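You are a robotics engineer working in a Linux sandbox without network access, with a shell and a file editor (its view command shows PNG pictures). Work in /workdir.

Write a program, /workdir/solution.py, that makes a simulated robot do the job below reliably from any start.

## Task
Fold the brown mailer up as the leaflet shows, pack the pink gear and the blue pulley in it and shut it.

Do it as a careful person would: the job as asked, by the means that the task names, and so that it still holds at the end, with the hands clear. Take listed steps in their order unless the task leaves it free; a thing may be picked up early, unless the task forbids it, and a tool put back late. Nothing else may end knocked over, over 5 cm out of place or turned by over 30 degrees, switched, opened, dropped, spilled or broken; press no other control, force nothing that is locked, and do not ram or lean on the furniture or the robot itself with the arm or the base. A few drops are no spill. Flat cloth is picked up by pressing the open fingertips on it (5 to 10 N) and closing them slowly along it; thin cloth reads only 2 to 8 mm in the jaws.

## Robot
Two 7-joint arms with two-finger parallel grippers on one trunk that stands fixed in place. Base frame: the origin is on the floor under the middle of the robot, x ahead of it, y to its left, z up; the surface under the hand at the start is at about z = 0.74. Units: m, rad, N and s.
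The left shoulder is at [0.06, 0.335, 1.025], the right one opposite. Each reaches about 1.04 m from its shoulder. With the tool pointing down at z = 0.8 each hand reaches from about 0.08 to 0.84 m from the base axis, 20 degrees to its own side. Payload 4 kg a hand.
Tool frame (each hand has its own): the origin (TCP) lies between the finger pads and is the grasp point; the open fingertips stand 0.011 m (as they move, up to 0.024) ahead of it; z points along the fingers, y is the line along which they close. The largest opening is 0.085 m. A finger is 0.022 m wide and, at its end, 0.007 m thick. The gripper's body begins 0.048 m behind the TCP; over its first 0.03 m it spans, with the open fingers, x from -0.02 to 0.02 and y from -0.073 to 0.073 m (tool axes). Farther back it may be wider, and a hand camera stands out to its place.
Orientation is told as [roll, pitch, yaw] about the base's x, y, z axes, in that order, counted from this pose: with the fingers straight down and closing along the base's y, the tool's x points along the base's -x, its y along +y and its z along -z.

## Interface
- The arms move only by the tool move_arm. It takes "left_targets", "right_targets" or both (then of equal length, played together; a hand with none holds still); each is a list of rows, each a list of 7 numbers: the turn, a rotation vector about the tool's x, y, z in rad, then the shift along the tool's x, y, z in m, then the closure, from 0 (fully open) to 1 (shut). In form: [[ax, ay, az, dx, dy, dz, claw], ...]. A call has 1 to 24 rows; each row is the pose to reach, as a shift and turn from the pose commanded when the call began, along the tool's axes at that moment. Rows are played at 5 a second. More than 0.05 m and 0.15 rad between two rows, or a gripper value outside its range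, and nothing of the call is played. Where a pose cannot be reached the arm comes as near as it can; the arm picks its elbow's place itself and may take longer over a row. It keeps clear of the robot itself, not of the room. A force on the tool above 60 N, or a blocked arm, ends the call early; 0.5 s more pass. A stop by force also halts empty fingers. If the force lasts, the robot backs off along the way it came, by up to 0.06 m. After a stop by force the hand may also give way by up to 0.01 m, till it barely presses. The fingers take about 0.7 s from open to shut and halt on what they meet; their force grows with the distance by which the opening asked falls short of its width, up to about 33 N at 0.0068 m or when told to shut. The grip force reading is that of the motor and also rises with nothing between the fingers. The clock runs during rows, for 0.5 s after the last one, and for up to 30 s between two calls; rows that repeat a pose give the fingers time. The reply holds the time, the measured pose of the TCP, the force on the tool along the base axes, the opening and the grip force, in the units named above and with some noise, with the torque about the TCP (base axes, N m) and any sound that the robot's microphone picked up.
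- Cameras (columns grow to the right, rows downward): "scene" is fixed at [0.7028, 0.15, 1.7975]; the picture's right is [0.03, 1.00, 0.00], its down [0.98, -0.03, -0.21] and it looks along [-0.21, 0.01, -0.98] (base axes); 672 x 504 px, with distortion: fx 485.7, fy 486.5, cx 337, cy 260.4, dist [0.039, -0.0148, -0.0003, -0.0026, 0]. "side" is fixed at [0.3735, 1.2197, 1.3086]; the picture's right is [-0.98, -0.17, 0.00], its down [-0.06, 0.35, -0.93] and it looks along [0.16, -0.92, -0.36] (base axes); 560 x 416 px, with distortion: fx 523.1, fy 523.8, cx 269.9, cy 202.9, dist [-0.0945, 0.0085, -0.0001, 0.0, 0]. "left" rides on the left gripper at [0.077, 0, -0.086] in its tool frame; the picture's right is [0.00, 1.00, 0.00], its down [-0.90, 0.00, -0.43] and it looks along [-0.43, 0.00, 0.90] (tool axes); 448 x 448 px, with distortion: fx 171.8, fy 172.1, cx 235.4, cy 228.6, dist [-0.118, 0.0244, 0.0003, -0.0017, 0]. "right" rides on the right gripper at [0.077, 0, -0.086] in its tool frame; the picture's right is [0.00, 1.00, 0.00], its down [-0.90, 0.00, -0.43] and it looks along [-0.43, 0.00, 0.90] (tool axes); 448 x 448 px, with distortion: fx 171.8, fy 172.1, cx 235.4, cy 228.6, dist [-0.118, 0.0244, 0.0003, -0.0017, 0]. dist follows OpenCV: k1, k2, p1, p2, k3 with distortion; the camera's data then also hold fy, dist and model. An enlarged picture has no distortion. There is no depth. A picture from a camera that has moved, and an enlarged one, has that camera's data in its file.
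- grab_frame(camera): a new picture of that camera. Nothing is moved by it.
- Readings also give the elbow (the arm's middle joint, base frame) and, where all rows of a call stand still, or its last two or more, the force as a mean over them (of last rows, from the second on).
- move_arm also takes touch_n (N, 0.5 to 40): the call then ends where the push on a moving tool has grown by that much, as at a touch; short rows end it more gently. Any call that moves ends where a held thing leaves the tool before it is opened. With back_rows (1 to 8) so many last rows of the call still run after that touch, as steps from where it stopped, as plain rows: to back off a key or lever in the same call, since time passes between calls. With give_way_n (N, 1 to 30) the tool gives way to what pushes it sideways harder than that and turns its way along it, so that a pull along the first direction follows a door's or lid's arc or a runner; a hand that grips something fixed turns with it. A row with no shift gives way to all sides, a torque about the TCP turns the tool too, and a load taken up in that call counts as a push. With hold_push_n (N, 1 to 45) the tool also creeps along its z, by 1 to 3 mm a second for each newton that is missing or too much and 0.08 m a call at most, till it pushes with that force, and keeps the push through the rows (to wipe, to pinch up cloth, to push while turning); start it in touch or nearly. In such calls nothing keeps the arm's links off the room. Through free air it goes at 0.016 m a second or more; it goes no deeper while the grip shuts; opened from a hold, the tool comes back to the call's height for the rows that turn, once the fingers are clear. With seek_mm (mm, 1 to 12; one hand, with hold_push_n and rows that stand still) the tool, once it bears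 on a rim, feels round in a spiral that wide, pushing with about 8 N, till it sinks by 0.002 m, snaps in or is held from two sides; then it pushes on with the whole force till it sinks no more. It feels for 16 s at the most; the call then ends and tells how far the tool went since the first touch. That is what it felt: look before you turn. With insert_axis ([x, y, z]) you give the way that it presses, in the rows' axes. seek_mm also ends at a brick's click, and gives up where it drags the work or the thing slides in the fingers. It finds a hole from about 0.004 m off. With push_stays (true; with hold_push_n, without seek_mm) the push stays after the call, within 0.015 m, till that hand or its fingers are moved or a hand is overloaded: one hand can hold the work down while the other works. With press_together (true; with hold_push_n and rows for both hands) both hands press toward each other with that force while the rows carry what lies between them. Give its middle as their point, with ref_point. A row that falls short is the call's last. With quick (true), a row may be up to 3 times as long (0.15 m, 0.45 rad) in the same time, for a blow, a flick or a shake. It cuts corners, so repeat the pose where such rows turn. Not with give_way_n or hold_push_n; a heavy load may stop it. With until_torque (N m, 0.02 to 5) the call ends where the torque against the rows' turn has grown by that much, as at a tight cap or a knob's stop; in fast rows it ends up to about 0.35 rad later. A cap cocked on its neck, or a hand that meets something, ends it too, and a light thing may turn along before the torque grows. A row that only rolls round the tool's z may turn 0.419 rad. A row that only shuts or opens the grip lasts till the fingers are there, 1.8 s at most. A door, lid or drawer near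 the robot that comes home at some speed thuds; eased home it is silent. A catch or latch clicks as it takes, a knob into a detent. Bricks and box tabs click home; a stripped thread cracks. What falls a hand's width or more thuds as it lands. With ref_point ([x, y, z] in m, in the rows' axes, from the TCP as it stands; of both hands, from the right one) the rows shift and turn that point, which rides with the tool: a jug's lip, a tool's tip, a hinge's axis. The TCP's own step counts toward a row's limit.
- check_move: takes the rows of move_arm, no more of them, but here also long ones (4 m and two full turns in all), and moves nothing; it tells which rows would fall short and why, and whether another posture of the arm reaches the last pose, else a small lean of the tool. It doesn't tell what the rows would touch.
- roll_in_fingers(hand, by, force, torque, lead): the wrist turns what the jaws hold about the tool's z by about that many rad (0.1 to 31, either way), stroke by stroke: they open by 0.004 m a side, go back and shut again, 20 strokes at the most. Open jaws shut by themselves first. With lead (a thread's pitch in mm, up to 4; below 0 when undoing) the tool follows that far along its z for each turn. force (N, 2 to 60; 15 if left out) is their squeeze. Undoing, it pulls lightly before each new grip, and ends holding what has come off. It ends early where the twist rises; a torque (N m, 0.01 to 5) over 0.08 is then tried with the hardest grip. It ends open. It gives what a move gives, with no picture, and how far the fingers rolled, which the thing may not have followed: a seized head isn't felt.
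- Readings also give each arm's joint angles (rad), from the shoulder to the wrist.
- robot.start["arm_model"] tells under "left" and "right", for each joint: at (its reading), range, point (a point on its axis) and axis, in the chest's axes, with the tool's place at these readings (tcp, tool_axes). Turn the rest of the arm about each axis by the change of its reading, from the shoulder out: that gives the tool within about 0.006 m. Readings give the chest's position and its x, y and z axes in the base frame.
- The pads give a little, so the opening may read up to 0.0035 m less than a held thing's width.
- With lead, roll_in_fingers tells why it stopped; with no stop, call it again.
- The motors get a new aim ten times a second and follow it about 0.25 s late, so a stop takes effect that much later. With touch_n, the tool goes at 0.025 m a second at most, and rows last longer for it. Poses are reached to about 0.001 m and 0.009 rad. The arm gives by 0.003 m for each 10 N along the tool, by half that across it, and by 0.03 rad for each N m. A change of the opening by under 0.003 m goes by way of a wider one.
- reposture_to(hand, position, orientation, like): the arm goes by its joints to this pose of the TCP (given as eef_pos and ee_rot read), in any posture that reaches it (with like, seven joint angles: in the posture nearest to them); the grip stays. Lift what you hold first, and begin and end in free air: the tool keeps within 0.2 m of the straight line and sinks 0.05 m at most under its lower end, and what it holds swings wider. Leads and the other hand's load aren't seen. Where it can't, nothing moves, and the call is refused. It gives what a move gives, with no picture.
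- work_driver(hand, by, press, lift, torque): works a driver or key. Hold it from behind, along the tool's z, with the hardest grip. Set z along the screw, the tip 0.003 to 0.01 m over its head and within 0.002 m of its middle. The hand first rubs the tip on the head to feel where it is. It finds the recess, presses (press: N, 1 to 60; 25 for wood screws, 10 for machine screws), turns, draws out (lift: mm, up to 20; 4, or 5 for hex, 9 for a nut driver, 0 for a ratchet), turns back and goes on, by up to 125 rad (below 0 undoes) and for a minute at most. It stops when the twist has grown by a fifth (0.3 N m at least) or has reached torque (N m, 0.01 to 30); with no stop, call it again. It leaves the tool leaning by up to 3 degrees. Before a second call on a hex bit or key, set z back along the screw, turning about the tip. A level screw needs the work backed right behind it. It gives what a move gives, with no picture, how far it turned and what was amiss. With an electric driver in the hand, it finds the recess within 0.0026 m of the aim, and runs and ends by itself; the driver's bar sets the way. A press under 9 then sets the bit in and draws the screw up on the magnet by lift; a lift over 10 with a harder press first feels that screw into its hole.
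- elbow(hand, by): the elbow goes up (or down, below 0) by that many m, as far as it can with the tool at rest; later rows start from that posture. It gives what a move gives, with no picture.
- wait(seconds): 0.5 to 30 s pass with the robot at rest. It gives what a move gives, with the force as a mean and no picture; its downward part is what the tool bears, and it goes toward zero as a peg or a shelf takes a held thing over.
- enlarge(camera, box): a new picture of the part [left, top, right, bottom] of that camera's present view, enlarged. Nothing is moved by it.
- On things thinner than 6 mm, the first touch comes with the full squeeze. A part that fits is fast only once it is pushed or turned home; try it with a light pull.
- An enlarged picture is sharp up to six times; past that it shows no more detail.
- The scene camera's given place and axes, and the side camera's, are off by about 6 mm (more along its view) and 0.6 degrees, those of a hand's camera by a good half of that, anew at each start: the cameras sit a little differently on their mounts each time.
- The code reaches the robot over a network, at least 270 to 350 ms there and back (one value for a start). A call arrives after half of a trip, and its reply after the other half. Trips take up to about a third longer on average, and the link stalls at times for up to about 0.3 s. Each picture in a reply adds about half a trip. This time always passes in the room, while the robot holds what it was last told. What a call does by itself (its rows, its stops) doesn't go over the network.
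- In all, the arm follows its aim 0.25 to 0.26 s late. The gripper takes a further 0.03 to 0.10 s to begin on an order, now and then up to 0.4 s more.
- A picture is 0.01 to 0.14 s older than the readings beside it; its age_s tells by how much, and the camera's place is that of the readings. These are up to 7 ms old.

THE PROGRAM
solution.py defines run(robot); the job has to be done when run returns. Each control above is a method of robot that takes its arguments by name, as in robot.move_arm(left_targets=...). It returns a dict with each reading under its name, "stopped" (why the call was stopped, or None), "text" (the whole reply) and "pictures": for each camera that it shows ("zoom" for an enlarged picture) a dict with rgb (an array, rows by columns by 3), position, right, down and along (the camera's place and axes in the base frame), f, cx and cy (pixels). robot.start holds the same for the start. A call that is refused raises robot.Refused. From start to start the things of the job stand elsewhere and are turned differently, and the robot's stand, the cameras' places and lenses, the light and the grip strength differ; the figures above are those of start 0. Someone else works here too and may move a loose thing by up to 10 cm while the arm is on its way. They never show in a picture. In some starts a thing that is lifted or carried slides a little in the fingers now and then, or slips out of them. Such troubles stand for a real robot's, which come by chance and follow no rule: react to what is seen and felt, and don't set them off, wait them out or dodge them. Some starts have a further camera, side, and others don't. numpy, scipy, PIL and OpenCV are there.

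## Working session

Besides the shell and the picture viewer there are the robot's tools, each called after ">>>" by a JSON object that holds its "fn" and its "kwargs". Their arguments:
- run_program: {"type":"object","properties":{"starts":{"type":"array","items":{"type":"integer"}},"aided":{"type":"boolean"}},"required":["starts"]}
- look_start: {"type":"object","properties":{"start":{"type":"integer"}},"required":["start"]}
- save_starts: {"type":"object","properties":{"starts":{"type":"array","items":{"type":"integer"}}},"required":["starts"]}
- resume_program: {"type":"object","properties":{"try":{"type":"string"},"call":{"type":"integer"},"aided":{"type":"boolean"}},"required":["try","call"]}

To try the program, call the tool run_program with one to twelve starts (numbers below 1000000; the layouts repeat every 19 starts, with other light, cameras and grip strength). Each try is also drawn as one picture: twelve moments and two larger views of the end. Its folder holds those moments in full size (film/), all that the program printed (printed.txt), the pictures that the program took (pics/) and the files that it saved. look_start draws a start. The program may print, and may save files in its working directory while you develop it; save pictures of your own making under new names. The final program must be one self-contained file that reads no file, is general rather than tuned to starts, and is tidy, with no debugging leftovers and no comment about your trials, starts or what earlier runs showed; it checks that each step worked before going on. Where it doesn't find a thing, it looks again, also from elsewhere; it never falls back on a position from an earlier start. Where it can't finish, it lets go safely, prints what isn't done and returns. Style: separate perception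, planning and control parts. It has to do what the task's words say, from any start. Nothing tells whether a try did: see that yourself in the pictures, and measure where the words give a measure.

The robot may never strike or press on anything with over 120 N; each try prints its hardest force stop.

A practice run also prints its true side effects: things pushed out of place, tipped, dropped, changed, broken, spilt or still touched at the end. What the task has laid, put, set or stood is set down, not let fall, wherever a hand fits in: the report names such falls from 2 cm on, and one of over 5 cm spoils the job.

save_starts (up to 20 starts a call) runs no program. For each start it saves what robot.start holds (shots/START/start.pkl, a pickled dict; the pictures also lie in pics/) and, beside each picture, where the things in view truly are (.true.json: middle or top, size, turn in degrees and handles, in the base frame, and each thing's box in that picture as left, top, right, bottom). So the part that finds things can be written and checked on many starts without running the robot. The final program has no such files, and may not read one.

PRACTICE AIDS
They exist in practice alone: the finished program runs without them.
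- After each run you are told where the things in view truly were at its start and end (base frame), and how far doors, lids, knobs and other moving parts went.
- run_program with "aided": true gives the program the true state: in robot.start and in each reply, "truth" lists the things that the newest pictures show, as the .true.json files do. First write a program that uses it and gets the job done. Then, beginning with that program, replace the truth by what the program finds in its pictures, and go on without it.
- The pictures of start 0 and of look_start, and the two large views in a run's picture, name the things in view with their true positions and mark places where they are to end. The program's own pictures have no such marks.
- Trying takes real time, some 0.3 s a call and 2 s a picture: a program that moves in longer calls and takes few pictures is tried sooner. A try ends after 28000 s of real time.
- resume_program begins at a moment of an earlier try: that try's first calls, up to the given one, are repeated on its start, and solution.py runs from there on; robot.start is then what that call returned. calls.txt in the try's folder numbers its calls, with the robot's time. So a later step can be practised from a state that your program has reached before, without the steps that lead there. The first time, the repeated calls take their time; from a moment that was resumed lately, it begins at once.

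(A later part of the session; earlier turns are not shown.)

```bash
cd /workdir && cat my/src/b_perception.py
```

```text
# ======================================================================================
# Perception
# ======================================================================================

CELL = 4.0                                               # of the maps of the table
MAP_X, MAP_Y = np.arange(0, 1200, CELL), np.arange(-640, 640, CELL)
MOUNT_ERROR = {'scene': vec(6, 6, 9, .6, .6, .6), 'left': vec(3.5, 3.5, 4, .35, .35, .35),
               'right': vec(3.5, 3.5, 4, .35, .35, .35)}


def robot_spheres(hand, elbow, side):
    """Spheres (x, y, z, radius) that cover an arm, given its hand's pose and its elbow."""
    w = hand.w
    local = [(0, 0, -88, 32), (0, 0, -125, 44), (0, 0, -175, 52), (0, 0, -230, 52), (0, 0, -285, 55),
             (92, 0, -122, 28)]
    for k in SIDES:
        local += [(0, k * (w / 2 + 4), -8, 14), (0, k * (w / 2 + 7), -28, 15), (0, k * (w / 2 + 19), -50, 20),
                  (0, k * (w / 4 + 10), -62, 21), (0, k * (w * .3 + 32), -76, 22), (0, k * 45, -105, 26),
                  (65, k * 22, -182, 38)]
    local = np.array(local)
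    spheres = [np.column_stack([hand(local[:, :3]), local[:, 3]])]
    for a, b in ((hand((0, 0, -333)), elbow), (elbow, vec(60, -335 * side, 1025))):
        spheres.append(np.column_stack([np.linspace(a, b, 9), np.full(9, 60)]))
    return np.vstack(spheres)


class View:
    """One picture with its camera and with the parts of the robot that may hide things in it."""

    def __init__(self, camera, picture, spheres, error, mat):
        self.camera, self.picture, self.error = camera, picture, error
        axes = np.column_stack([picture[key] for key in ('right', 'down', 'along')])
        self.mount = Frame(axes, np.asarray(picture['position']) * 1000)
        self.clear = self.unhidden(spheres)
        self.classify(mat)

    def pose(self, error=None):
        error = self.error if error is None else error
        return self.mount * Frame(Rotation.from_rotvec(np.radians(error[3:])).as_matrix(), error[:3])

    def project(self, points, error=None):
        p = self.pose(error).inv()(points)
        depth = np.maximum(p[..., 2], 1)
        x, y = np.clip(p[..., 0] / depth, -3, 3), np.clip(p[..., 1] / depth, -3, 3)
        k1, k2, p1, p2, k3 = self.picture.get('dist', np.zeros(5))
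        r2 = x * x + y * y
        gain = 1 + r2 * (k1 + r2 * (k2 + r2 * k3))
        x, y = x * gain + 2 * p1 * x * y + p2 * (r2 + 2 * x * x), y * gain + 2 * p2 * x * y + p1 * (r2 + 2 * y * y)
        c = self.picture
        return np.stack([c['cx'] + c['f'] * x, c['cy'] + c.get('fy', c['f']) * y], -1)

    def unhidden(self, spheres):
        """1 at the pixels that none of the spheres covers, 0 at the others and at the border."""
        c = self.picture
        rows, columns = c['rgb'].shape[:2]
        pixels = np.stack(np.meshgrid(np.arange(1.5, columns, 4), np.arange(1.5, rows, 4)), -1)
        matrix = np.array([[c['f'], 0, c['cx']], [0, c.get('fy', c['f']), c['cy']], [0, 0, 1]])
        rays = np.insert(cv2.undistortPoints(pixels.reshape(-1, 1, 2), matrix, c.get('dist'))[:, 0], 2, 1, axis=1)
        centres = self.pose().inv()(spheres[:, :3])
        grazing = (centres ** 2).sum(1) - spheres[:, 3] ** 2
        reach = rays @ centres[grazing > 0].T / np.linalg.norm(rays, axis=1, keepdims=True)
        clear = (reach < np.sqrt(grazing[grazing > 0])).all(1).reshape(pixels.shape[:2])
        return np.pad(cv2.resize(clear.astype(np.float32), (columns, rows))[3:-3, 3:-3], 3)

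    def shows(self, points):
        """Which points are within the picture and not behind the robot."""
        return self.sample(self.clear, self.project(points[None]))[0] > .5

    def sample(self, image, uv):
        uv = uv.astype(np.float32)
        return cv2.remap(image, uv[..., 0], uv[..., 1], cv2.INTER_LINEAR, borderMode=cv2.BORDER_REPLICATE)

    def classify(self, mat):
        """Tell card, gear and pulley by their colours, taking the mat around this point as grey."""
        rgb = cv2.GaussianBlur(self.picture['rgb'].astype(np.float32), (0, 0), 0.7)
        red, green, blue = np.moveaxis(np.log(rgb + 4), 2, 0)
        warmth, greenness = red - blue, green - (red + blue) / 2
        x, y = np.meshgrid(np.linspace(-190, 190, 45), np.linspace(-300, 300, 63))
        uv = self.project(mat + np.stack([x, y, 0 * x], -1))
        warm, tint = self.sample(warmth, uv), self.sample(greenness, uv)
        grey = (self.sample(self.clear, uv) > .5) & (abs(warm - .09) < .27) & (abs(tint - .04) < .06)
        cast = (np.percentile(warm[grey], 35), np.median(tint[grey])) if grey.sum() > 30 else (.09, .04)
        warmth, greenness = warmth - cast[0], greenness - cast[1]
        self.part = {'pink gear': (greenness < -.22) & (warmth > .15),
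                     'blue pulley': (warmth < -.55) & (greenness > -.2)}
        glare = np.clip((rgb[..., 0] - 240) / 12, 0, 1)
        self.card = np.clip(warmth / (.5 - .28 * glare), 0, 1).astype(np.float32)
        self.card[self.part['pink gear']] = 0
        self.mat = mat

    def on_table(self, points):
        """Where the lines of sight through these points meet the table."""
        eye = self.pose().t
        rays = points - eye
        return eye + rays * ((self.mat[2] - eye[2]) / np.minimum(rays[:, 2:], -5))

    def table_map(self, image, z):
        """An image laid out on the plane at this height, and where that plane is in sight."""
        x, y = np.meshgrid(MAP_X, MAP_Y, indexing='ij')
        uv = self.project(np.stack([x, y, np.full_like(x, z)], -1))
        return self.sample(image.astype(np.float32), uv), self.sample(self.clear, uv) > .5

    def card_map(self, z):
        """+1 where the table is seen to be brown, -1 where it is seen not to be, 0 where it is hidden."""
        card, seen = self.table_map(self.card, z)
        return ((2 * card - 1) * seen).astype(np.float32)


def make_rim():
    """name -> (points on the panel's outline, on its two faces; their directions along the outline)"""
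    rim = {}
    for name, (*_, outline) in PANELS.items():
        corners = np.column_stack([outline, np.zeros(len(outline))])
        points, directions = [], []
        for a, b in zip(corners, np.roll(corners, -1, 0)):
            count = int(np.linalg.norm(b - a) / 7)
            points += [a + (b - a) * (i + 1) / (count + 1) for i in range(count)]
            directions += [unit(b - a)] * count
        rim[name] = np.stack([points, points + CARD * EZ]), np.array(directions)
    return rim


RIM = make_rim()


def rim_points(folds):
    frames = panel_frames(folds)
    return np.concatenate([frames[name](points) for name, (points, _) in RIM.items()], 1)


def draw_mailer(folds, to_pixels, shape):
    """The mailer's silhouette; `to_pixels` takes points from its frame into the image."""
    mask = np.zeros(shape, np.uint8)
    for name, frame in panel_frames(folds).items():
        outline = np.array(PANELS[name][3])
        for z in (0, CARD / 2, CARD):
            corners = frame(np.column_stack([outline, np.full(len(outline), z)]))
            points = np.linspace(corners, np.roll(corners, -1, 0), 4, endpoint=False, axis=1).reshape(-1, 3)
            cv2.fillPoly(mask, [np.round(to_pixels(points) * 16).astype(np.int32)], 1, shift=4)
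    return mask


def match_outline(view, pose, folds, reach):
    """Pair the points of the expected silhouette with the edge of the card, up to `reach` mm away.

    Gives the points' indices (face, number), their normals in the picture, the edges and how many
    points were in sight.
    """
    frames = panel_frames(folds)
    points = pose(rim_points(folds))
    directions = np.concatenate([d @ (pose.R @ frames[name].R).T for name, (_, d) in RIM.items()])
    uv = view.project(points)
    tangent = view.project(points[0] + directions) - uv[0]
    normal = tangent[:, ::-1] * (1, -1) / (np.linalg.norm(tangent, axis=1, keepdims=True) + 1e-9)
    mask = draw_mailer(folds, lambda p: view.project(pose(p)), view.card.shape).astype(np.float32)

    def covered(centres, steps):
        return view.sample(mask, centres[:, None] + normal[:, None] * np.array(steps)[:, None]).mean(1)

    middle = uv.mean(0)
    normal[covered(middle, (3, 5)) > covered(middle, (-3, -5))] *= -1
    face = (((uv[1] - uv[0]) * normal).sum(1) > 0).astype(int)
    number = np.arange(len(face))
    uv, points = uv[face, number], points[face, number]
    over_mat = (abs(view.on_table(points) - view.mat)[:, :2] < MAT_SIZE / 2 - 8).all(1)
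    on_rim = (covered(uv, (2, 4, 6)) < .15) & (covered(uv, (-2, -4)) > .9) & view.shows(points) & over_mat
    face, number, uv, normal, points = (a[on_rim] for a in (face, number, uv, normal, points))
    if not len(uv):
        return (face, number), normal, uv, 0

    span = np.maximum(reach * view.picture['f'] / np.linalg.norm(points - view.mount.t, axis=1), 2.5)
    steps = np.arange(-np.ceil(span.max()) - 4, np.ceil(span.max()) + 4.1, .5)
    profile = view.sample(view.card, uv[:, None] + normal[:, None] * steps[:, None])
    inside = (profile[:, :-14] + profile[:, 2:-12] + profile[:, 4:-10]) / 3
    outside = (profile[:, 10:-4] + profile[:, 12:-2] + profile[:, 14:]) / 3
    place = steps[7:-7]
    fall = inside - outside + .5 * (profile[:, 6:-8] - profile[:, 8:-6])
    fall = np.where(abs(place) <= span[:, None], fall - .25 * abs(place) / span[:, None], -1)
    row, best = np.arange(len(uv)), fall.argmax(1)
    high, low = inside[row, best], outside[row, best]
    window = profile[row[:, None], best[:, None] + np.arange(3, 12)]
    share = np.clip((window - low[:, None]) / np.maximum(high - low, .1)[:, None], 0, 1)
    edge = uv + normal * (place[best] + (share.sum(1) - 4.5) * .5)[:, None]
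    found = (high - low > .4) & (low < .4)
    return (face[found], number[found]), normal[found], edge[found], len(uv)


def fit_mailer(views, pose, folds, loose=(), calibrate=False, reaches=(18, 10, 5, 4)):
    """Fit the mailer's outline to the views, starting from this pose and these folds.

    The angles of the `loose` creases are fitted too; with `calibrate`, so are the table's height
    and the errors of the cameras' mounts. Gives the pose, the folds, the share of the outline in
    sight that agrees with the pictures, and those errors.
    """
    loose = list(loose)
    cameras = sorted({view.camera for view in views}) if calibrate else []
    spread = np.concatenate([(100, 100, 1 if calibrate else 1e-3, 30, .7), [6] * len(loose),
                             *[MOUNT_ERROR[camera] for camera in cameras]])

    def unpack(x):
        x = x * spread
        angles = {**folds, **{name: folds.get(name, 0) + d for name, d in zip(loose, x[5:])}}
        errors = dict(zip(cameras, x[5 + len(loose):].reshape(-1, 6)))
        return lying(*(pose.t + x[:3]), pose.yaw + x[3]), angles, errors, x[4]

    def misses(x, pairs):
        at, angles, errors, blur = unpack(x)
        points = at(rim_points(angles))
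        return np.concatenate([((view.project(points[index], errors.get(view.camera)) - edge) * normal).sum(1) + blur
                               for view, (index, normal, edge, _) in zip(views, pairs)])

    x, agreement = np.zeros(len(spread)), 0
    for reach in reaches:
        at, angles, errors, _ = unpack(x)
        for view in views:
            view.error = errors.get(view.camera, view.error)
        pairs = [match_outline(view, at, angles, reach) for view in views]
        if sum(len(pair[2]) for pair in pairs) < 15:
            return pose, folds, 0, {}
        for _ in range(2):
            weight = 1 / np.hypot(1, misses(x, pairs) / (reach / 4)) / 1.5
            x = least_squares(lambda x: np.concatenate([misses(x, pairs) * weight, x]), x, max_nfev=4).x
        agreement = (abs(misses(x, pairs)) < 2).sum() / sum(pair[3] for pair in pairs)
    at, angles, errors, _ = unpack(x)
    return at, angles, agreement, errors


def outline_template(mask, inner, outer):
    """Weights that sum to +1 over a mask, or over a band inside it, and to -1 over a band around it."""
    def grown(cells):
        kernel = cv2.getStructuringElement(cv2.MORPH_ELLIPSE, (2 * abs(cells) + 1,) * 2)
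        return (cv2.dilate if cells > 0 else cv2.erode)(mask, kernel).astype(np.float32)

    within, around = mask - grown(-inner), grown(outer) - mask
    return within / max(within.sum(), 1) - around / max(around.sum(), 1)


def slide(table, template):
    """The template's response with its middle at each cell of the map."""
    rows, columns = np.array(template.shape) // 2
    table = cv2.copyMakeBorder(table, rows, rows, columns, columns, cv2.BORDER_CONSTANT)
    return cv2.matchTemplate(table, template, cv2.TM_CCORR)


def peak(score, near, radius):
    x, y = np.meshgrid(MAP_X, MAP_Y, indexing='ij')
    score = np.where(np.hypot(x - near[0], y - near[1]) < radius, score, -9)
    i, j = np.unravel_index(score.argmax(), score.shape)
    return score[i, j], MAP_X[i], MAP_Y[j]


def find_mat(views, near):
    """The middle of the mat: grey, with the wooden table all around it."""
    mask = np.pad(np.ones((MAT_SIZE / CELL).astype(int) | 1, np.uint8), 4)
    score = sum(slide(view.card_map(near[2]), -outline_template(mask, 6, 3)) for view in views)
    _, x, y = peak(score, near, 400)
    return vec(x, y, near[2])


def search_mailer(views, near, folds, radius, turns):
    """The likeliest pose of the mailer within this radius of `near` and turned by one of `turns`."""
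    size = 151
    tables = [view.card_map(near.t[2]) for view in views]
    best = (-np.inf, near)
    for spin in turns:
        pose, score = lying(*near.t, near.yaw + spin), 0
        for view, table in zip(views, tables):
            mask = draw_mailer(folds, lambda p: (view.on_table(pose(p)) - near.t)[:, 1::-1] / CELL + size // 2,
                               (size, size))
            score = score + slide(table, outline_template(mask, 10, 6))
        value, x, y = peak(score, near.t, radius)
        if value > best[0]:
            best = (value, lying(x, y, near.t[2], pose.yaw))
    return best[1]


def likeliest(views, pose, choices):
    """The index of the folds among `choices` whose silhouette suits the views best."""
    scores = np.zeros(len(choices))
    for view in views:
        pixel = np.linalg.norm(pose.t - view.mount.t) / view.picture['f']
        evidence = (2 * view.card - 1) * view.clear * pixel ** 2
        for i, folds in enumerate(choices):
            scores[i] += (draw_mailer(folds, lambda p: view.project(pose(p)), evidence.shape) * evidence).sum()
    return int(scores.argmax())


def find_part(view, name, z, near, radius):
    """The middle of the gear or the pulley, standing at height z near this point, or None."""
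    colour, seen = view.table_map(view.part[name], z + PART_HEIGHT / 2)
    blobs, _ = cv2.findContours(((colour > .5) & seen).astype(np.uint8), cv2.RETR_EXTERNAL, cv2.CHAIN_APPROX_NONE)
    found = []
    for blob in blobs:
        hull = cv2.convexHull(blob)
        moments = cv2.moments(hull)
        width = (2 * np.sqrt(moments['m00'] / np.pi) + 1) * CELL
        length = (2 * cv2.minEnclosingCircle(hull)[1] + 1) * CELL
        if .8 * PART_WIDTH < width < 1.45 * PART_WIDTH and length < 1.35 * width:
            at = vec(MAP_X[0] + moments['m01'] / moments['m00'] * CELL,
                     MAP_Y[0] + moments['m10'] / moments['m00'] * CELL, z)
            if np.linalg.norm((at - near)[:2]) < radius:
                found.append((abs(width - 1.1 * PART_WIDTH), at))
    return min(found, key=lambda pair: pair[0])[1] if found else None


class Eyes:
    """Takes pictures and keeps what is known about the mat and the cameras' mounts."""

    def __init__(self, robot, arms):
        self.robot, self.arms = robot, arms
        self.mat = vec(550, 0, 740)
        self.errors = {camera: np.zeros(6) for camera in MOUNT_ERROR}

    def views(self, cameras=('scene', 'left', 'right')):
        pictures = {camera: self.robot.grab_frame(camera=camera)['pictures'][camera] for camera in cameras}
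        spheres = np.vstack([robot_spheres(self.arms.measured(s), self.arms.elbow(s), s) for s in SIDES])
        return [View(camera, picture, spheres, self.errors[camera], self.mat) for camera, picture in pictures.items()]

    def take_bearings(self, views):
        for _ in range(2):
            self.mat = find_mat(views, self.mat)
            for view in views:
                view.classify(self.mat)
```

```bash
cd /workdir && cat my/src/c_planning.py my/src/d_control.py
```

```text
# ======================================================================================
# Planning: hand poses, in the mailer's frame unless a function says otherwise
# ======================================================================================

TIP = vec(11, 7.5)                                       # half the width and thickness of the shut fingertips
OFF_LID = turn(EX, 6, (0, -8, 40))                       # keeps the wrist clear of the upright lid
SQUARE = -90                                             # the mailer's yaw with its front toward the robot


def pointing(tip, back, camera, w=0, at=(0, 0, 0)):
    """The hand with its point `at` on `tip`, its wrist toward `back` and its camera toward `camera`."""
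    z = -unit(back)
    x = unit(camera - z * (z @ camera))
    R = np.column_stack([x, np.cross(z, x), z])
    return Frame(R, np.asarray(tip, float) - R @ np.asarray(at, float), w)


def touching(point, normal, back, camera):
    """The shut fingers with their foremost corner on a surface that has this normal."""
    facing = np.clip(pointing(point, back, camera).R.T @ normal / .2, -1, 1)
    return pointing(point, back, camera, 0, at=(*(-TIP * facing[:2]), 0))


def pushing(panel, x, y, gap, back, camera):
    """The shut fingers `gap` off the outer face of a panel, at the point (x, y) of the flat blank."""
    return touching(panel((x, y, -gap)), -panel.R[:, 2], back, camera)


def straddling(a, b, back, camera):
    """The open fingers with their tips on the points a and b."""
    axis = np.cross(camera, b - a)
    return pointing((a + b) / 2, axis * np.sign(axis @ back), camera, np.linalg.norm(b - a))


def outward(s, lean):
    return vec(s * sin(lean), 0, cos(lean))


def rolled(s, angle, edge):
    """The mailer with side s raised, tipped about a line `edge` to the other side of its middle."""
    return turn(EY, -s * angle, (-s * edge, 0, 1.5))


def hand_yaw(s, angle):
    """In the base frame: the camera's side of a hand that is turned inward from the robot by this angle."""
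    return vec(-cos(angle), s * sin(angle), 0)


def standing_by(s, mat):
    """In the base frame: beside the mat, where the arm hides nothing on it."""
    return pointing((400, mat[1] / 2 - s * 330, mat[2] + 250), EZ, hand_yaw(s, 10), 60)


def surveying(s):
    return pointing((s * 200, -25, 150), outward(s, 30), -EY)


def pressing(s, point):
    """In the base frame: the shut fingers on a level surface, leaning to their own side."""
    return touching(point, EZ, vec(0, -s * sin(36), cos(36)), hand_yaw(s, 15))


def prying_pose(blank, mat):
    """In the base frame: which hand is to raise the front wall, and how the blank has to lie for it."""
    s = RIGHT if abs(wrap(blank.yaw)) <= 90 else LEFT
    yaw = SQUARE + s * np.clip(s * wrap(blank.yaw - SQUARE - 90 * s) + 90, 65, 100)
    middle = vec(min(mat[0] - 30, mat[0] / 2 + 285), mat[1], mat[2])
    return s, lying(*(middle - turn(EZ, yaw)(BLANK_MIDDLE)), yaw)


def turned(pose, angle):
    """In the base frame: the blank turned about its middle."""
    return pose * turn(EZ, angle, BLANK_MIDDLE)


def working_pose(mat):
    """In the base frame: where the mailer stands once its back wall is up."""
    return lying(max(475, mat[0] - 125), mat[1], mat[2], SQUARE)


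def parking_place(s, mat):
    """In the base frame: the mat's far corner."""
    return vec(min(mat[0] + 155, 790), mat[1] - s * 255, mat[2])


def in_the_way(part, blank, goal, mat):
    """In the base frame: whether the turning blank or the hands beside it could touch a part."""
    middles = np.linspace(blank(BLANK_MIDDLE), goal(BLANK_MIDDLE), 9)
    swept = np.linalg.norm((middles - part)[:, :2], axis=1).min() < BLANK_RADIUS + PART_WIDTH / 2 + 8
    beside = abs(part[1] - mat[1]) < 285 and part[0] < max(working_pose(mat).t[0] + 100, middles[-1, 0] + 130)
    return swept or beside


def prying(s, y, z, lean=0, depth=0):
    """The fingers' flat side against the front wall's edge, which meets it `depth` behind the tip."""
    return pointing((s * 27, y, z), vec(0, -sin(lean), cos(lean)), EY, at=(TIP[0], 0, -depth))


def front_edge(angle, press):
    return -FLOOR_Y - WALL * cos(angle) + press, WALL * sin(angle)


def on_front(s, angle, gap=0):
    return pushing(crease('front', angle), s * 27, -FLOOR_Y - 42, gap, vec(0, -sin(32), cos(32)), EY)


def front_grip(s, angle, w=0):
    return crease('front', angle) * pointing((s * 45, -FLOOR_Y - 31, CARD / 2), -EY, -s * EX, w)


def back_grip(s, angle, w=0):
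    return crease('back', angle) * pointing((s * 64, FLOOR_Y + 33, CARD / 2), vec(s * cos(25), sin(25), 0), EY, w)


def side_grip(s, w=0, z=30):
    return OFF_LID * pointing((s * 85, -8, z), EZ, -EY, w)


def on_ear(s, wall, wall_angle, angle, gap=0):
    panel = crease(wall, wall_angle) * crease((wall + ' ear', s), angle)
    return pushing(panel, s * (EAR_X + 32), 80 if wall == 'back' else -80, gap, outward(s, 50), -EY)


def side_frame(s, outer, bend):
    """The inner wall of a side that is raised by `outer` and bent over its top by `bend`."""
    return crease(('outer', s), outer) * crease(('top', s), min(bend, 90)) * crease(('inner', s), max(bend - 90, 0))


def inner_grip(s, outer, bend=0, w=0):
    return side_frame(s, outer, bend) * pointing((s * 165, 0, CARD / 2), s * EX, -EY, w)


def on_inner(s, outer, bend, gap=0, lean=50):
    return OFF_LID * pushing(side_frame(s, outer, bend), s * (INNER_X + 34), -8, gap, outward(s, lean), -EY)


def beside_wall(s, x, z, lean, w):
    """The open hand over a side, with the tip of its outer finger at (x, z)."""
    return OFF_LID * pointing((s * x, -8, z), outward(s, lean), -EY, w, at=(0, -s * w / 2, 0))


def over_ridge(s, slope, reach):
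    """One finger holds the outer wall upright; the other bears on the inner wall, which points at `slope`."""
    outer = vec(s * (OUTER_X + 2.5), -8, 32)
    inner = vec(s * (85.7 + reach * cos(slope) + 2 * sin(slope)), -8, 66.3 + reach * sin(slope) - 2 * cos(slope))
    return OFF_LID * straddling(outer, inner, outward(s, 40), -EY)


def part_grip(place, camera, w):
    """In the base frame: the fingers around a part that stands at this place."""
    return pointing(place + 4 * EZ, EZ * cos(10) + camera * sin(10), camera, w)


def packed_grip(s, w):
    """The fingers around a part in the mailer; they lean inward to clear the side wall."""
    place = vec(s * 30, 14 if s == LEFT else -9, CARD)
    return turn(EY, -s * 11, place - s * EX * PART_WIDTH / 2) * part_grip(place + .5 * EZ, -EY, w)


def clearance(hand, points):
    spheres = robot_spheres(hand, hand((0, 0, -400)), LEFT)[:-9]
    return (np.linalg.norm(points[:, None] - spheres[:, :3], axis=2) - spheres[:, 3]).min()


def best_camera_side(s, place, mailer_points):
    """In the base frame: how to turn the hand so that it picks a part up without touching the mailer."""
    sides = [hand_yaw(s, angle) for angle in (0, 35, 70, 180, 145, 215, 250, 105)]
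    room = [min(clearance(part_grip(place, side, 72), mailer_points), 5) for side in sides]
    return sides[int(np.argmax(room))]


def lid_frame(angle=0):
    return crease('back', 89) * crease('lid', angle)


def lid_grip(s, w=0):
    return lid_frame() * pointing((s * 62, 178, CARD / 2), vec(s * cos(25), sin(25), 0), EY, w)


def on_wing(s, angle, gap=0):
    swing = np.interp(angle, (0, 90, 170), (-10, 0, 25))
    back = vec(s * cos(20) * cos(swing), sin(20), cos(20) * sin(swing))
    return lid_frame() * pushing(crease(('wing', s), angle), s * (WING_X + 32), 175, gap, back, EY)


def over_wing(s, angle, reach, gap=1):
    """One finger behind the lid and one on the wing, which is folded by this angle."""
    hand = straddling(vec(s * (WING_X - reach), 186, -gap),
                      crease(('wing', s), angle)((s * (WING_X + reach), 186, -gap)), s * EX, EY)
    return lid_frame() * turn(np.cross(EY, hand.R[:, 2]), 12, hand.t) * hand


def wing_grip(s, lid=0, w=0):
    return lid_frame(lid) * pointing((s * 59, 186, CARD), vec(s * cos(12), sin(12), 0), EY, w)


def on_tuck(s, lid, angle, gap=0):
    return pushing(lid_frame(lid) * crease('tuck', angle), -s * 14, LID_Y + 30, gap, outward(s, 48), -EY)


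def on_lid(s, lid, gap=0):
    return pushing(lid_frame(lid), 0, 192, gap, outward(s, 30), -EY)


# ======================================================================================
# Control: the two arms, in the base frame
# ======================================================================================

FINGERS_DOWN = np.diag([-1.0, 1.0, -1.0])
MAX_OPENING = 85.0


class Setback(Exception):
    """A step did not work out."""


def tip_ahead(w):
    """How far the fingertips stand ahead of the TCP at this opening."""
    return np.sqrt(57.5 ** 2 - (max(w, 0) / 2 - 5.7) ** 2) - 33.5


def tcp(hand):
    return hand.backed(tip_ahead(hand.w)).t / 1000


def tilt_to(back):
    axis = np.cross(EZ, back)
    return turn(axis, np.degrees(np.arccos(np.clip(back[2], -1, 1)))).R if axis @ axis > 1e-12 else np.eye(3)


def wrist_blend(s, a, b, share):
    """A pose between a and b that turns the wrist the way round that its joint allows."""
    def twist(hand):
        camera = tilt_to(-hand.R[:, 2]).T @ hand.R[:, 0]
        return (np.degrees(np.arctan2(s * camera[1], -camera[0])) + 45) % 360 - 45

    back = unit(-a.R[:, 2] * (1 - share) - b.R[:, 2] * share)
    R = tilt_to(back) @ turn(EZ, -s * (twist(a) * (1 - share) + twist(b) * share)).R @ FINGERS_DOWN
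    return Frame(R, a.t + (b.t - a.t) * share, a.w + (b.w - a.w) * share)


def twist_between(s, a, b):
    poses = [wrist_blend(s, a, b, share) for share in np.linspace(0, 1, 7)]
    return 6 * max(angle_between(p, q) for p, q in zip(poses, poses[1:]))


class Arms:
    """Plays ways of hand poses. `aim` holds the pose that each hand was last told."""

    def __init__(self, robot):
        self.robot, self.reading = robot, robot.start
        self.clicks = 0
        self.aim = {s: Frame(w=min(self.opening(s), MAX_OPENING)) for s in SIDES}
        self.settle(*SIDES)

    def value(self, s, name):
        return np.asarray(self.reading[f'{NAME[s]}_{name}'], float)

    def opening(self, s):
        return float(self.value(s, 'opening')) * 1000

    def force(self, s):
        return self.value(s, 'force')

    def elbow(self, s):
        return self.value(s, 'elbow') * 1000

    def measured(self, s):
        R = Rotation.from_euler('xyz', self.value(s, 'ee_rot')).as_matrix() @ FINGERS_DOWN
        w = self.opening(s)
        return Frame(R, self.value(s, 'eef_pos') * 1000 + R[:, 2] * tip_ahead(w), w)

    def settle(self, *sides):
        """Take the measured poses as the commanded ones, as is true of a hand that touches nothing."""
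        for s in sides:
            hand, w = self.measured(s), self.aim[s].w
            self.aim[s] = hand.backed(tip_ahead(hand.w) - tip_ahead(w)).opened(w)

    def leaning_on(self, s, hand, force):
        """The pose to command so that the springy arm bears this force with its hand at `hand`."""
        reach = unit((hand.t - (60, -335 * s, 0)) * (1, 1, 0))
        give = np.diag([.72, .72, .52]) + .17 * (np.outer(reach, EZ) + np.outer(EZ, reach))
        return hand.moved(-give @ force)

    def take(self, reply):
        self.reading = reply
        self.clicks += 'click' in reply['text']

    def wait(self, seconds):
        self.take(self.robot.wait(seconds=seconds))

    def move(self, ways, step=40, spin=7.5):
        """Play the hands' ways together, waypoint by waypoint, by at most `step` and `spin` a row."""
        rows = {s: [] for s in ways}
        for i in range(max(map(len, ways.values()))):
            legs = {s: (rows[s][-1] if rows[s] else self.aim[s], way[min(i, len(way) - 1)]) for s, way in ways.items()}
            count = int(np.ceil(max(max(1, np.linalg.norm(b.t - a.t) / step, twist_between(s, a, b) / spin,
                                        abs(b.w - a.w) / 25) for s, (a, b) in legs.items()) - 1e-6))
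            for s, (a, b) in legs.items():
                rows[s] += [wrist_blend(s, a, b, (j + 1) / count) for j in range(count)]
        done, total = 0, len(next(iter(rows.values())))
        while done < total:
            done += self.play({s: row[done:done + 24] for s, row in rows.items()})

    def play(self, rows):
        """One call of the robot. Gives the number of rows that are done with."""
        targets = {}
        for s, poses in rows.items():
            start, axes = tcp(self.aim[s]), self.aim[s].R.T
            targets[f'{NAME[s]}_targets'] = [
                [*Rotation.from_matrix(axes @ hand.R).as_rotvec().tolist(),
                 *(axes @ (tcp(hand) - start)).tolist(), float(np.clip(1 - hand.w / MAX_OPENING, 0, 1))]
                for hand in poses]
        try:
            self.take(self.robot.move_arm(**targets))
        except self.robot.Refused as refusal:
            raise Setback(f'a move was refused: {refusal}') from None
        stop, count = self.reading['stopped'], len(next(iter(rows.values())))
        if stop:
            row = re.search(r'row (\d+)', stop)
            count = min(count, int(row.group(1))) if row else count
        for s, poses in rows.items():
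            self.aim[s] = poses[count - 1]
        short = [s for s in rows if np.linalg.norm(self.measured(s).t - self.aim[s].t) > 30
                 or angle_between(self.measured(s), self.aim[s]) > 9]
        if stop or short:
            self.settle(*rows)
        if stop and 'left the tool' in stop:
            return max(count - 1, 1)
        if stop or short:
            raise Setback(stop or f'the {NAME[short[0]]} hand fell short of its pose')
        return count
```

```bash
cd /workdir/my && cat lib3.py s3.py
```

```text
import numpy as np, cv2
from scipy.spatial.transform import Rotation as Rot
np.set_printoptions(precision=1, suppress=True, linewidth=160)
rad = np.radians
def vec(*a): return np.array(a, float)
def unit(v): v = np.asarray(v, float); return v / np.linalg.norm(v)
def cos(a): return np.cos(rad(a))
def sin(a): return np.sin(rad(a))
EX, EY, EZ = np.eye(3)
DOWN = np.diag([-1.0, 1.0, -1.0])
def log(*a):
    with open('log.txt', 'a') as f: print(*a, file=f)
def fm(v, d=0): return '[' + ' '.join(f'{x:.{d}f}'.replace('-0', '0') if abs(x) < .5 and d == 0 else f'{x:.{d}f}' for x in v) + ']'
class Frame:
    def __init__(s, R=np.eye(3), t=(0, 0, 0), w=None): s.R = np.array(R, float); s.t = np.array(t, float); s.w = w
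    def __mul__(s, o): return Frame(s.R @ o.R, s.R @ o.t + s.t, o.w)
    def __call__(s, p): return np.asarray(p, float) @ s.R.T + s.t
    def inv(s): return Frame(s.R.T, -s.R.T @ s.t)
    def moved(s, d): return Frame(s.R, s.t + d, s.w)
    def backed(s, d): return s.moved(-s.R[:, 2] * d)
    def opened(s, w): return Frame(s.R, s.t, w)
def shift(*t): return Frame(t=t)
def turn(axis, deg, about=(0, 0, 0)):
    R = Rot.from_rotvec(unit(axis) * rad(deg)).as_matrix(); return Frame(R, np.asarray(about, float) - R @ np.asarray(about, float))
def aim(tip, back, cam, w=0, at=(0, 0, 0)):
    z = -unit(back); x = unit(np.asarray(cam, float) - z * (z @ cam)); R = np.column_stack([x, np.cross(z, x), z])
    return Frame(R, np.asarray(tip, float) - R @ np.asarray(at, float), w)
def blend(a, b, k):
    r = Rot.from_matrix(b.R @ a.R.T).as_rotvec()
    return Frame(Rot.from_rotvec(r * k).as_matrix() @ a.R, a.t + (b.t - a.t) * k, a.w + (b.w - a.w) * k)
def angle(a, b): return np.degrees(Rot.from_matrix(b.R @ a.R.T).magnitude())
def ahead(w): return np.sqrt(57.5**2 - (max(w, 0) / 2 - 5.7)**2) - 33.5
def tcp(q): return (q.t - q.R[:, 2] * ahead(q.w)) / 1000
def front(a): return turn(EX, -a, (0, -51.5, 1.5))
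def back(a): return turn(EX, a, (0, 51.5, 1.5))
def lid(a): return turn(EX, a, (0, 112.5, 1.5))
def tuck(a): return turn(EX, a, (0, 212.1, 1.5))
def side(s, a, X=88.2): return turn(EY, -s * a, (s * X, 0, 1.5))
L, R = 'left', 'right'
HAND = {1: R, -1: L}
class Bot:
    def __init__(s, robot):
        s.r = robot; s.last = robot.start; s.truth = {}; s.cmd = {}; s.n = 0; s.M = Frame(); s.cams = {}
        s.take(robot.start)
        for h in (L, R):
            w = min(85, s.last[h + '_opening'] * 1000); s.cmd[h] = Frame(w=0 if w < 12 else w); s.cmd[h] = s.meas(h)
    def take(s, rep):
        if 'left_eef_pos' in rep: s.last = rep
        s.fresh = {t['name']: t for t in rep.get('truth', []) or []}; s.truth.update(s.fresh)
        return rep
    def locate(s):
        m = s.truth['brown mailer']; c = vec(*m['centre'][:2], 0.74) * 1000; yaw = m['yaw']
        s.M = shift(*c) * turn(EZ, yaw); s.yaw = yaw
    def meas(s, h):
        Q = Rot.from_euler('xyz', s.last[h + '_ee_rot']).as_matrix() @ DOWN; w = s.cmd[h].w
        return Frame(Q, vec(*s.last[h + '_eef_pos']) * 1000 + Q[:, 2] * ahead(w), w)
    def F(s, h): return s.M.R.T @ vec(*s.last.get(h + '_mean force', s.last[h + '_force']))
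    def play(s, paths, **kw):
        n = max(len(v) for v in paths.values()); paths = {h: v + [v[-1]] * (n - len(v)) for h, v in paths.items()}
        for i in range(0, n, 24):
            args = {}
            for h, v in paths.items():
                p0, Q0 = tcp(s.cmd[h]), s.cmd[h].R
                args[h + '_targets'] = [[*map(float, Rot.from_matrix(Q0.T @ q.R).as_rotvec()), *map(float, Q0.T @ (tcp(q) - p0)), float(np.clip(1 - q.w / 85, 0, 1))] for q in v[i:i + 24]]
            rep = s.take(s.r.move_arm(**args, **kw)); s.n += 1
            for h, v in paths.items(): s.cmd[h] = v[i:i + 24][-1]
            s.notes(rep)
            far = [h for h in paths if np.linalg.norm(s.meas(h).t - s.cmd[h].t) > 28 or angle(s.meas(h), s.cmd[h]) > 8]
            if far and not rep['stopped'] and 'hold_push_n' not in kw: log('  FAR', far, [(fm(s.meas(h).t - s.cmd[h].t), round(angle(s.meas(h), s.cmd[h]))) for h in far], [fm(s.last[h + '_joint angles'], 1) for h in far])
            if rep['stopped'] or 'hold_push_n' in kw or 'give_way_n' in kw or far:
                for h in paths: s.cmd[h] = s.meas(h)
            if rep['stopped']:
                if 'touch_n' not in kw or 'as was asked;' not in rep['stopped']: log('  stopped:', rep['stopped'][:150])
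                break
        return rep
    def notes(s, rep):
        extra = [l for l in rep['text'].split('\n') if not l.startswith(('time_s', 'left_', 'right_', 'chest', 'left joints', 'right joints', 'stopped', 'stops so'))]
        if extra: log('  note:', ' / '.join(extra)[:200])
    def path(s, ways, step=35, spin=7.5):
        """ways: hand -> waypoints in the box frame; equally long lists are kept in step"""
        n = max(len(v) for v in ways.values()); ways = {h: [s.M * q for q in v] + [s.M * v[-1]] * (n - len(v)) for h, v in ways.items()}
        out = {h: [] for h in ways}; at = {h: s.cmd[h] for h in ways}
        for i in range(n):
            k = max(int(np.ceil(max(1, np.linalg.norm(v[i].t - at[h].t) / step, angle(v[i], at[h]) / spin, abs(v[i].w - at[h].w) / 25) - 1e-6)) for h, v in ways.items())
            for h, v in ways.items(): out[h] += [blend(at[h], v[i], j / k) for j in range(1, k + 1)]; at[h] = v[i]
        return out
    def go(s, h, *way, step=35, spin=7.5, **kw): return s.play(s.path({h: way}, step, spin), **kw)
    def both(s, left, right, step=35, spin=7.5, **kw): return s.play(s.path({L: left, R: right}, step, spin), **kw)
    def at(s, h): return s.M.inv() * s.cmd[h]
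    def now(s, h): return s.M.inv() * s.meas(h)
    def grip(s, h, w):
        q = s.cmd[h]; s.play({h: [Frame(q.R, q.t + q.R[:, 2] * (ahead(w) - ahead(q.w)), w)]}); return s.last[h + '_opening'] * 1000
    def give(s, h, q, F):
        u = (s.M * q).t - vec(60, 335 if h == L else -335, 0); u[2] = 0; u = s.M.R.T @ unit(u)
        return q.moved(-(np.diag([.72, .72, .52]) + .17 * (np.outer(u, EZ) + np.outer(EZ, u))) @ vec(*F))
    def hold(s, h, xy, back, cam, F=(0, 0, 30), z=3):
        q = aim((*xy, z), back, cam); q = q.moved(EZ * (11 * abs(q.R[2, 0]) + 7 * abs(q.R[2, 1])))
        s.go(h, q.backed(75), q.backed(20)); s.go(h, q, step=4); s.go(h, s.give(h, q, F), step=4)
        e = s.F(h) - vec(*F)
        if np.abs(e).max() > 3.5: s.go(h, s.give(h, s.at(h), -e * .8), step=4)
    def lift(s, h, d=80):
        q = Frame(s.at(h).R, s.now(h).t + EZ * 4, s.cmd[h].w); s.go(h, q, step=6); s.go(h, q.backed(d))
    def wait(s, t): s.notes(s.take(s.r.wait(seconds=t))); s.n += 1
    def see(s, name=None, cam='scene', P=(0, 40, 20), half=300):
        c = s.zoom(cam, P, half, name or 'last'); s.locate(); return c
    def ang(s, n): return s.truth['brown mailer ' + n]['now']
    def angles(s):
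        return ' '.join(f"{''.join(w[0] for w in n.split()[2:])}={t['now']:.0f}" for n, t in sorted(s.fresh.items()) if 'now' in t and n.startswith('brown') and abs(t['now']) > 1.9)
    def st(s, tag, h=R, j=False):
        m = s.truth['brown mailer']; hs = h if isinstance(h, tuple) else (h,)
        log(f"{tag:7s}n{s.n} " + ' '.join(f"{h[0]}{fm(s.now(h).t)} F{fm(s.F(h))} w{s.last[h + '_opening'] * 1000:.0f}/{s.last[h + '_gripper_force']:.0f}" + (' j' + fm(s.last[h + '_joint angles'], 1) if j else '') for h in hs) + f" m{fm(s.M.inv()(vec(*m['centre']) * 1000))} {m['yaw'] - s.yaw:.0f} {m['tilt']} | {s.angles()}")
    def zoom(s, cam, P, half, name):
        if cam not in s.cams or cam in (L, R): s.cams[cam] = s.take(s.r.grab_frame(camera=cam))['pictures'][cam]; s.n += 1
        c = s.cams[cam]; d = s.M(P) / 1000 - c['position']; z = d @ c['along']
        u, v = c['cx'] + c['f'] * (d @ c['right']) / z, c['cy'] + c['f'] * (d @ c['down']) / z
        r = c['f'] * half / 1000 / z; H, W = c['rgb'].shape[:2]
        rep = s.take(s.r.enlarge(camera=cam, box=[int(max(0, u - r)), int(max(0, v - r * .75)), int(min(W, u + r)), int(min(H, v + r * .75))])); s.n += 1
        cv2.imwrite(name + '.png', rep['pictures']['zoom']['rgb'][:, :, ::-1])
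        return rep['pictures']['zoom']
def resync(b, hands):
    for h in hands:
        q = b.at(h); b.go(h, q.moved(EZ * 24), step=8); b.go(h, q.moved(EZ * 30), step=1.5); b.cmd[h] = b.meas(h)
def azim(a): return vec(cos(a), sin(a), 0)
def upright(b, h, p, yaw, w=0):
    """go to a vertical pose; yaw (0: camera toward the robot) is reached the way that the wrist allows"""
    s = 1 if h == L else -1; q = b.cmd[h]
    up = -q.R[:, 2]; ax = np.cross(up, EZ); Q = q.R if np.linalg.norm(ax) < 1e-6 else turn(ax, np.degrees(np.arccos(np.clip(up[2], -1, 1)))).R @ q.R
    y0 = s * ((s * np.degrees(np.arctan2(-Q[1, 0], -Q[0, 0])) + 45) % 360 - 45)
    goal = b.M(p); n = int(abs(yaw - y0) // 60) + 1; way = []
    for k in range(1, n + 1):
        u = unit(up + (EZ - up) * k / n); Y = turn(EZ, y0 + (yaw - y0) * k / n).R @ DOWN; ax = np.cross(EZ, u)
        if np.linalg.norm(ax) > 1e-6: Y = turn(ax, np.degrees(np.arccos(np.clip(u[2], -1, 1)))).R @ Y
        way.append(b.M.inv() * Frame(Y, q.t + (goal - q.t) * k / n, q.w + (w - q.w) * k / n))
    return way
def CL(X=-45, w=0, v=31): return aim((X, -51.5 - v, 1.5), -EY, EX * np.sign(X), w)
def BK(w=0, g=25): return aim((64, 51.5 + 33, 1.5), azim(g), EY, w)
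def clamp(b, a, h=L, X=-45):
    b.go(h, front(a) * CL(X, w=36, v=90)); b.go(h, front(a) * CL(X, w=36), step=10); b.go(h, front(a) * CL(X), step=10)
def outward(s, lean): return vec(s * sin(lean), 0, cos(lean))
def ear(b, s, f, a, tops):
    h = HAND[s]; W = front(a) if f < 0 else back(a)
    def T(be, r=32, gap=1.5): return aim((W * side(s, be, 85))((s * (85 + r), f * 82, 1.5 - gap)), outward(s, 50), -EY, at=(11 * f * np.clip((90 - be) / 15, -1, 1), 13 * s, 0))
    b.go(h, T(0, gap=14).backed(75), T(0, gap=14)); b.st('near', h); b.go(h, *[T(x) for x in np.linspace(0, 105, 8)], step=10); b.st('ear105', h)
    for t in tops: b.go(h, T(t), step=4); b.st(f'ear{t}', h)
    b.wait(3); b.st('held', h)
    b.go(h, T(125), T(105), T(105).moved(EX * s * 25), T(105).moved(EX * s * 25).backed(70), step=15); b.st(' free', h)
def IN(s, w=0): return aim((s * 165, 0, 1.5), s * EX, -EY, w)
def chain(s, th, d): return side(s, th) * side(s, d / 2, 149.4) * side(s, d / 2, 156.1)
def raise_side(b, s, G):
    """G: the holder's pose on the level box"""
    h, o = HAND[s], HAND[-s]; roll = lambda r: turn(EY, -s * r, (-s * 130, 0, 2))
    q = roll(10) * chain(s, 0, 10)
    b.both(*([[roll(10) * G], [(q * IN(s, 44)).backed(90)]][::s])); b.st('pre', h, True)
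    b.go(h, (q * IN(s, 44)), step=10); b.go(h, q * IN(s), step=10); b.st('pinch', (L, R))
    b.both(*([[roll(5) * G, G], [roll(5) * chain(s, 10, 10) * IN(s), chain(s, 22, 8) * IN(s)]][::s]), spin=4); b.st('t22', (L, R))
    for t in (40, 60, 78, 91):
        b.go(h, chain(s, t - 8, 4) * IN(s), chain(s, t, 0) * IN(s), spin=4); b.st(f't{t}', h)
    b.wait(3); b.go(h, *[chain(s, t, 0) * IN(s) for t in (80, 66, 52)]); b.grip(h, 30); b.go(h, b.at(h).backed(80), step=20); b.st('free', h)
def roll_in(b, s):
    h = HAND[s]; T = lambda X, z, lean, w: aim((s * X, 0, z), outward(s, lean), -EY, w, at=(0, -s * w / 2, 0))
    b.go(h, T(255, 70, 50, 60), T(250, 16, 50, 60)); b.go(h, T(195, 16, 50, 60), step=15); b.st('x195', h); b.go(h, T(150, 36, 50, 60), step=12); b.st('x150', h)
    b.go(h, T(112, 42, 50, 60), step=8); b.st('x112', h)
    b.go(h, T(90.5, 42, 50, 60), step=6); b.st('x90', h)
    b.go(h, T(90.5, 42, 25, 52), spin=4); b.st('l25', h)
    b.go(h, T(90.5, 36, 0, 45), spin=4); b.st('l0', h); b.zoom(h, (s * 70, 0, 40), 90, 'g2')
    b.go(h, T(90.5, 30, 0, 34), T(90.5, 24, 0, 22), step=3); b.st('w22', h)
    b.go(h, T(90.3, 22, 0, 12), step=2); b.st('w12', h)
    rep = b.go(h, T(85, 22, 0, 0), step=2); b.wait(1); b.st('w0', h)
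    b.go(h, T(95, 22, 0, 20), step=2); b.st('open', h)
    b.go(h, T(95, 130, 0, 20)); b.st('away', h); b.zoom(h, (s * 70, 0, 40), 90, 'g3')
def BE(al, w=0, g=25): return back(al) * side(1, -max(0, al - 110) * .9, 85) * aim((94, 51.5 + 27, 1.5), azim(g), EY, w)
def back_wall(b, a, G, top=148):
    roll = lambda r: turn(EY, -r, (-130, 0, 2))
    b.both([roll(r) * front(a - r / 3) * G for r in (6, 12, 16)], [(roll(16) * BE(0, 40)).backed(110).moved(EZ * 40)], spin=6); b.st('rolled', L)
    b.go(R, (roll(16) * BE(0, 40)).backed(65)); b.go(R, (roll(16) * BE(0, 40)).backed(2), step=10)
    b.go(R, roll(16) * BE(0), step=10); b.st('pinch', (L, R))
    rs = (13, 10, 7, 4, 2, 0)
    b.both([roll(r) * front(a - r / 3) * G for r in rs], [roll(r) * BE((16 - r) * 4) for r in rs], spin=4); b.st('r0', (L, R))
    b.go(R, BE(75), BE(85), spin=5); b.st('a85', (L, R), True)
    b.grip(L, 30); b.go(L, b.at(L).backed(60), step=15); b.go(L, b.at(L).moved(vec(-190, 0, 60)))
    for als in ((100, 110), (120, 130), (135, 140), (144, top)):
        b.go(R, *[BE(al) for al in als], spin=4, step=5); b.st(f'a{als[-1]}', R, als[-1] == top)
    b.wait(4); b.st('held', R); b.zoom('scene', (0, 0, 30), 200, 'g0')
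    b.go(R, *[BE(al) for al in (135, 122, 110, 98, 87)], spin=5); b.st('back', R)
    b.grip(R, 30); b.go(R, b.at(R).backed(70), step=15); b.st('free', R)
def roll_in(b, s):
    h = HAND[s]; T = lambda X, z, lean, w: aim((s * X, 0, z), outward(s, lean), -EY, w, at=(0, -s * w / 2, 0))
    b.go(h, T(255, 70, 50, 60), T(250, 16, 50, 60)); b.go(h, T(195, 16, 50, 60), T(150, 36, 50, 60), step=15); b.st('x150', h)
    b.go(h, T(112, 42, 50, 60), T(91, 42, 50, 60), step=8); b.st('x90', h)
    b.go(h, T(91, 50, 32, 42), spin=4); b.st('l32', h)
    b.go(h, T(91, 52, 25, 24), spin=2); b.st('l25', h); b.zoom(h, (s * 70, 0, 40), 90, 'g1')
    b.go(h, T(91, 45, 12, 18), spin=2); b.st('l12', h)
    b.go(h, T(91, 32, 0, 15), step=3, spin=3); b.st('l0', h)
    b.go(h, T(91, 18, 0, 15), step=3); b.st('z18', h); b.zoom(h, (s * 70, 0, 40), 90, 'g2')
    b.go(h, T(85, 18, 0, 0), step=2); b.wait(1); b.st('w0', h)
    b.go(h, T(95, 18, 0, 20), step=2); b.st('open', h)
    b.go(h, T(95, 130, 0, 20)); b.st('away', h); b.zoom(h, (s * 70, 0, 40), 90, 'g3')
def BW(s, w=0, g=25): return aim((s * 64, 51.5 + 33, 1.5), vec(s * cos(g), sin(g), 0), EY, w)
def hold_back(b, s, a, to=90):
    h = HAND[s]; b.go(h, (back(a) * BW(s, 36)).backed(110).moved(EZ * 30), (back(a) * BW(s, 36)).backed(90)); b.st('pre', h, True)
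    b.go(h, back(a) * BW(s, 36), step=12); b.go(h, back(a) * BW(s), step=10); b.go(h, back(to) * BW(s), spin=3); b.st('holdb', h, True)
```

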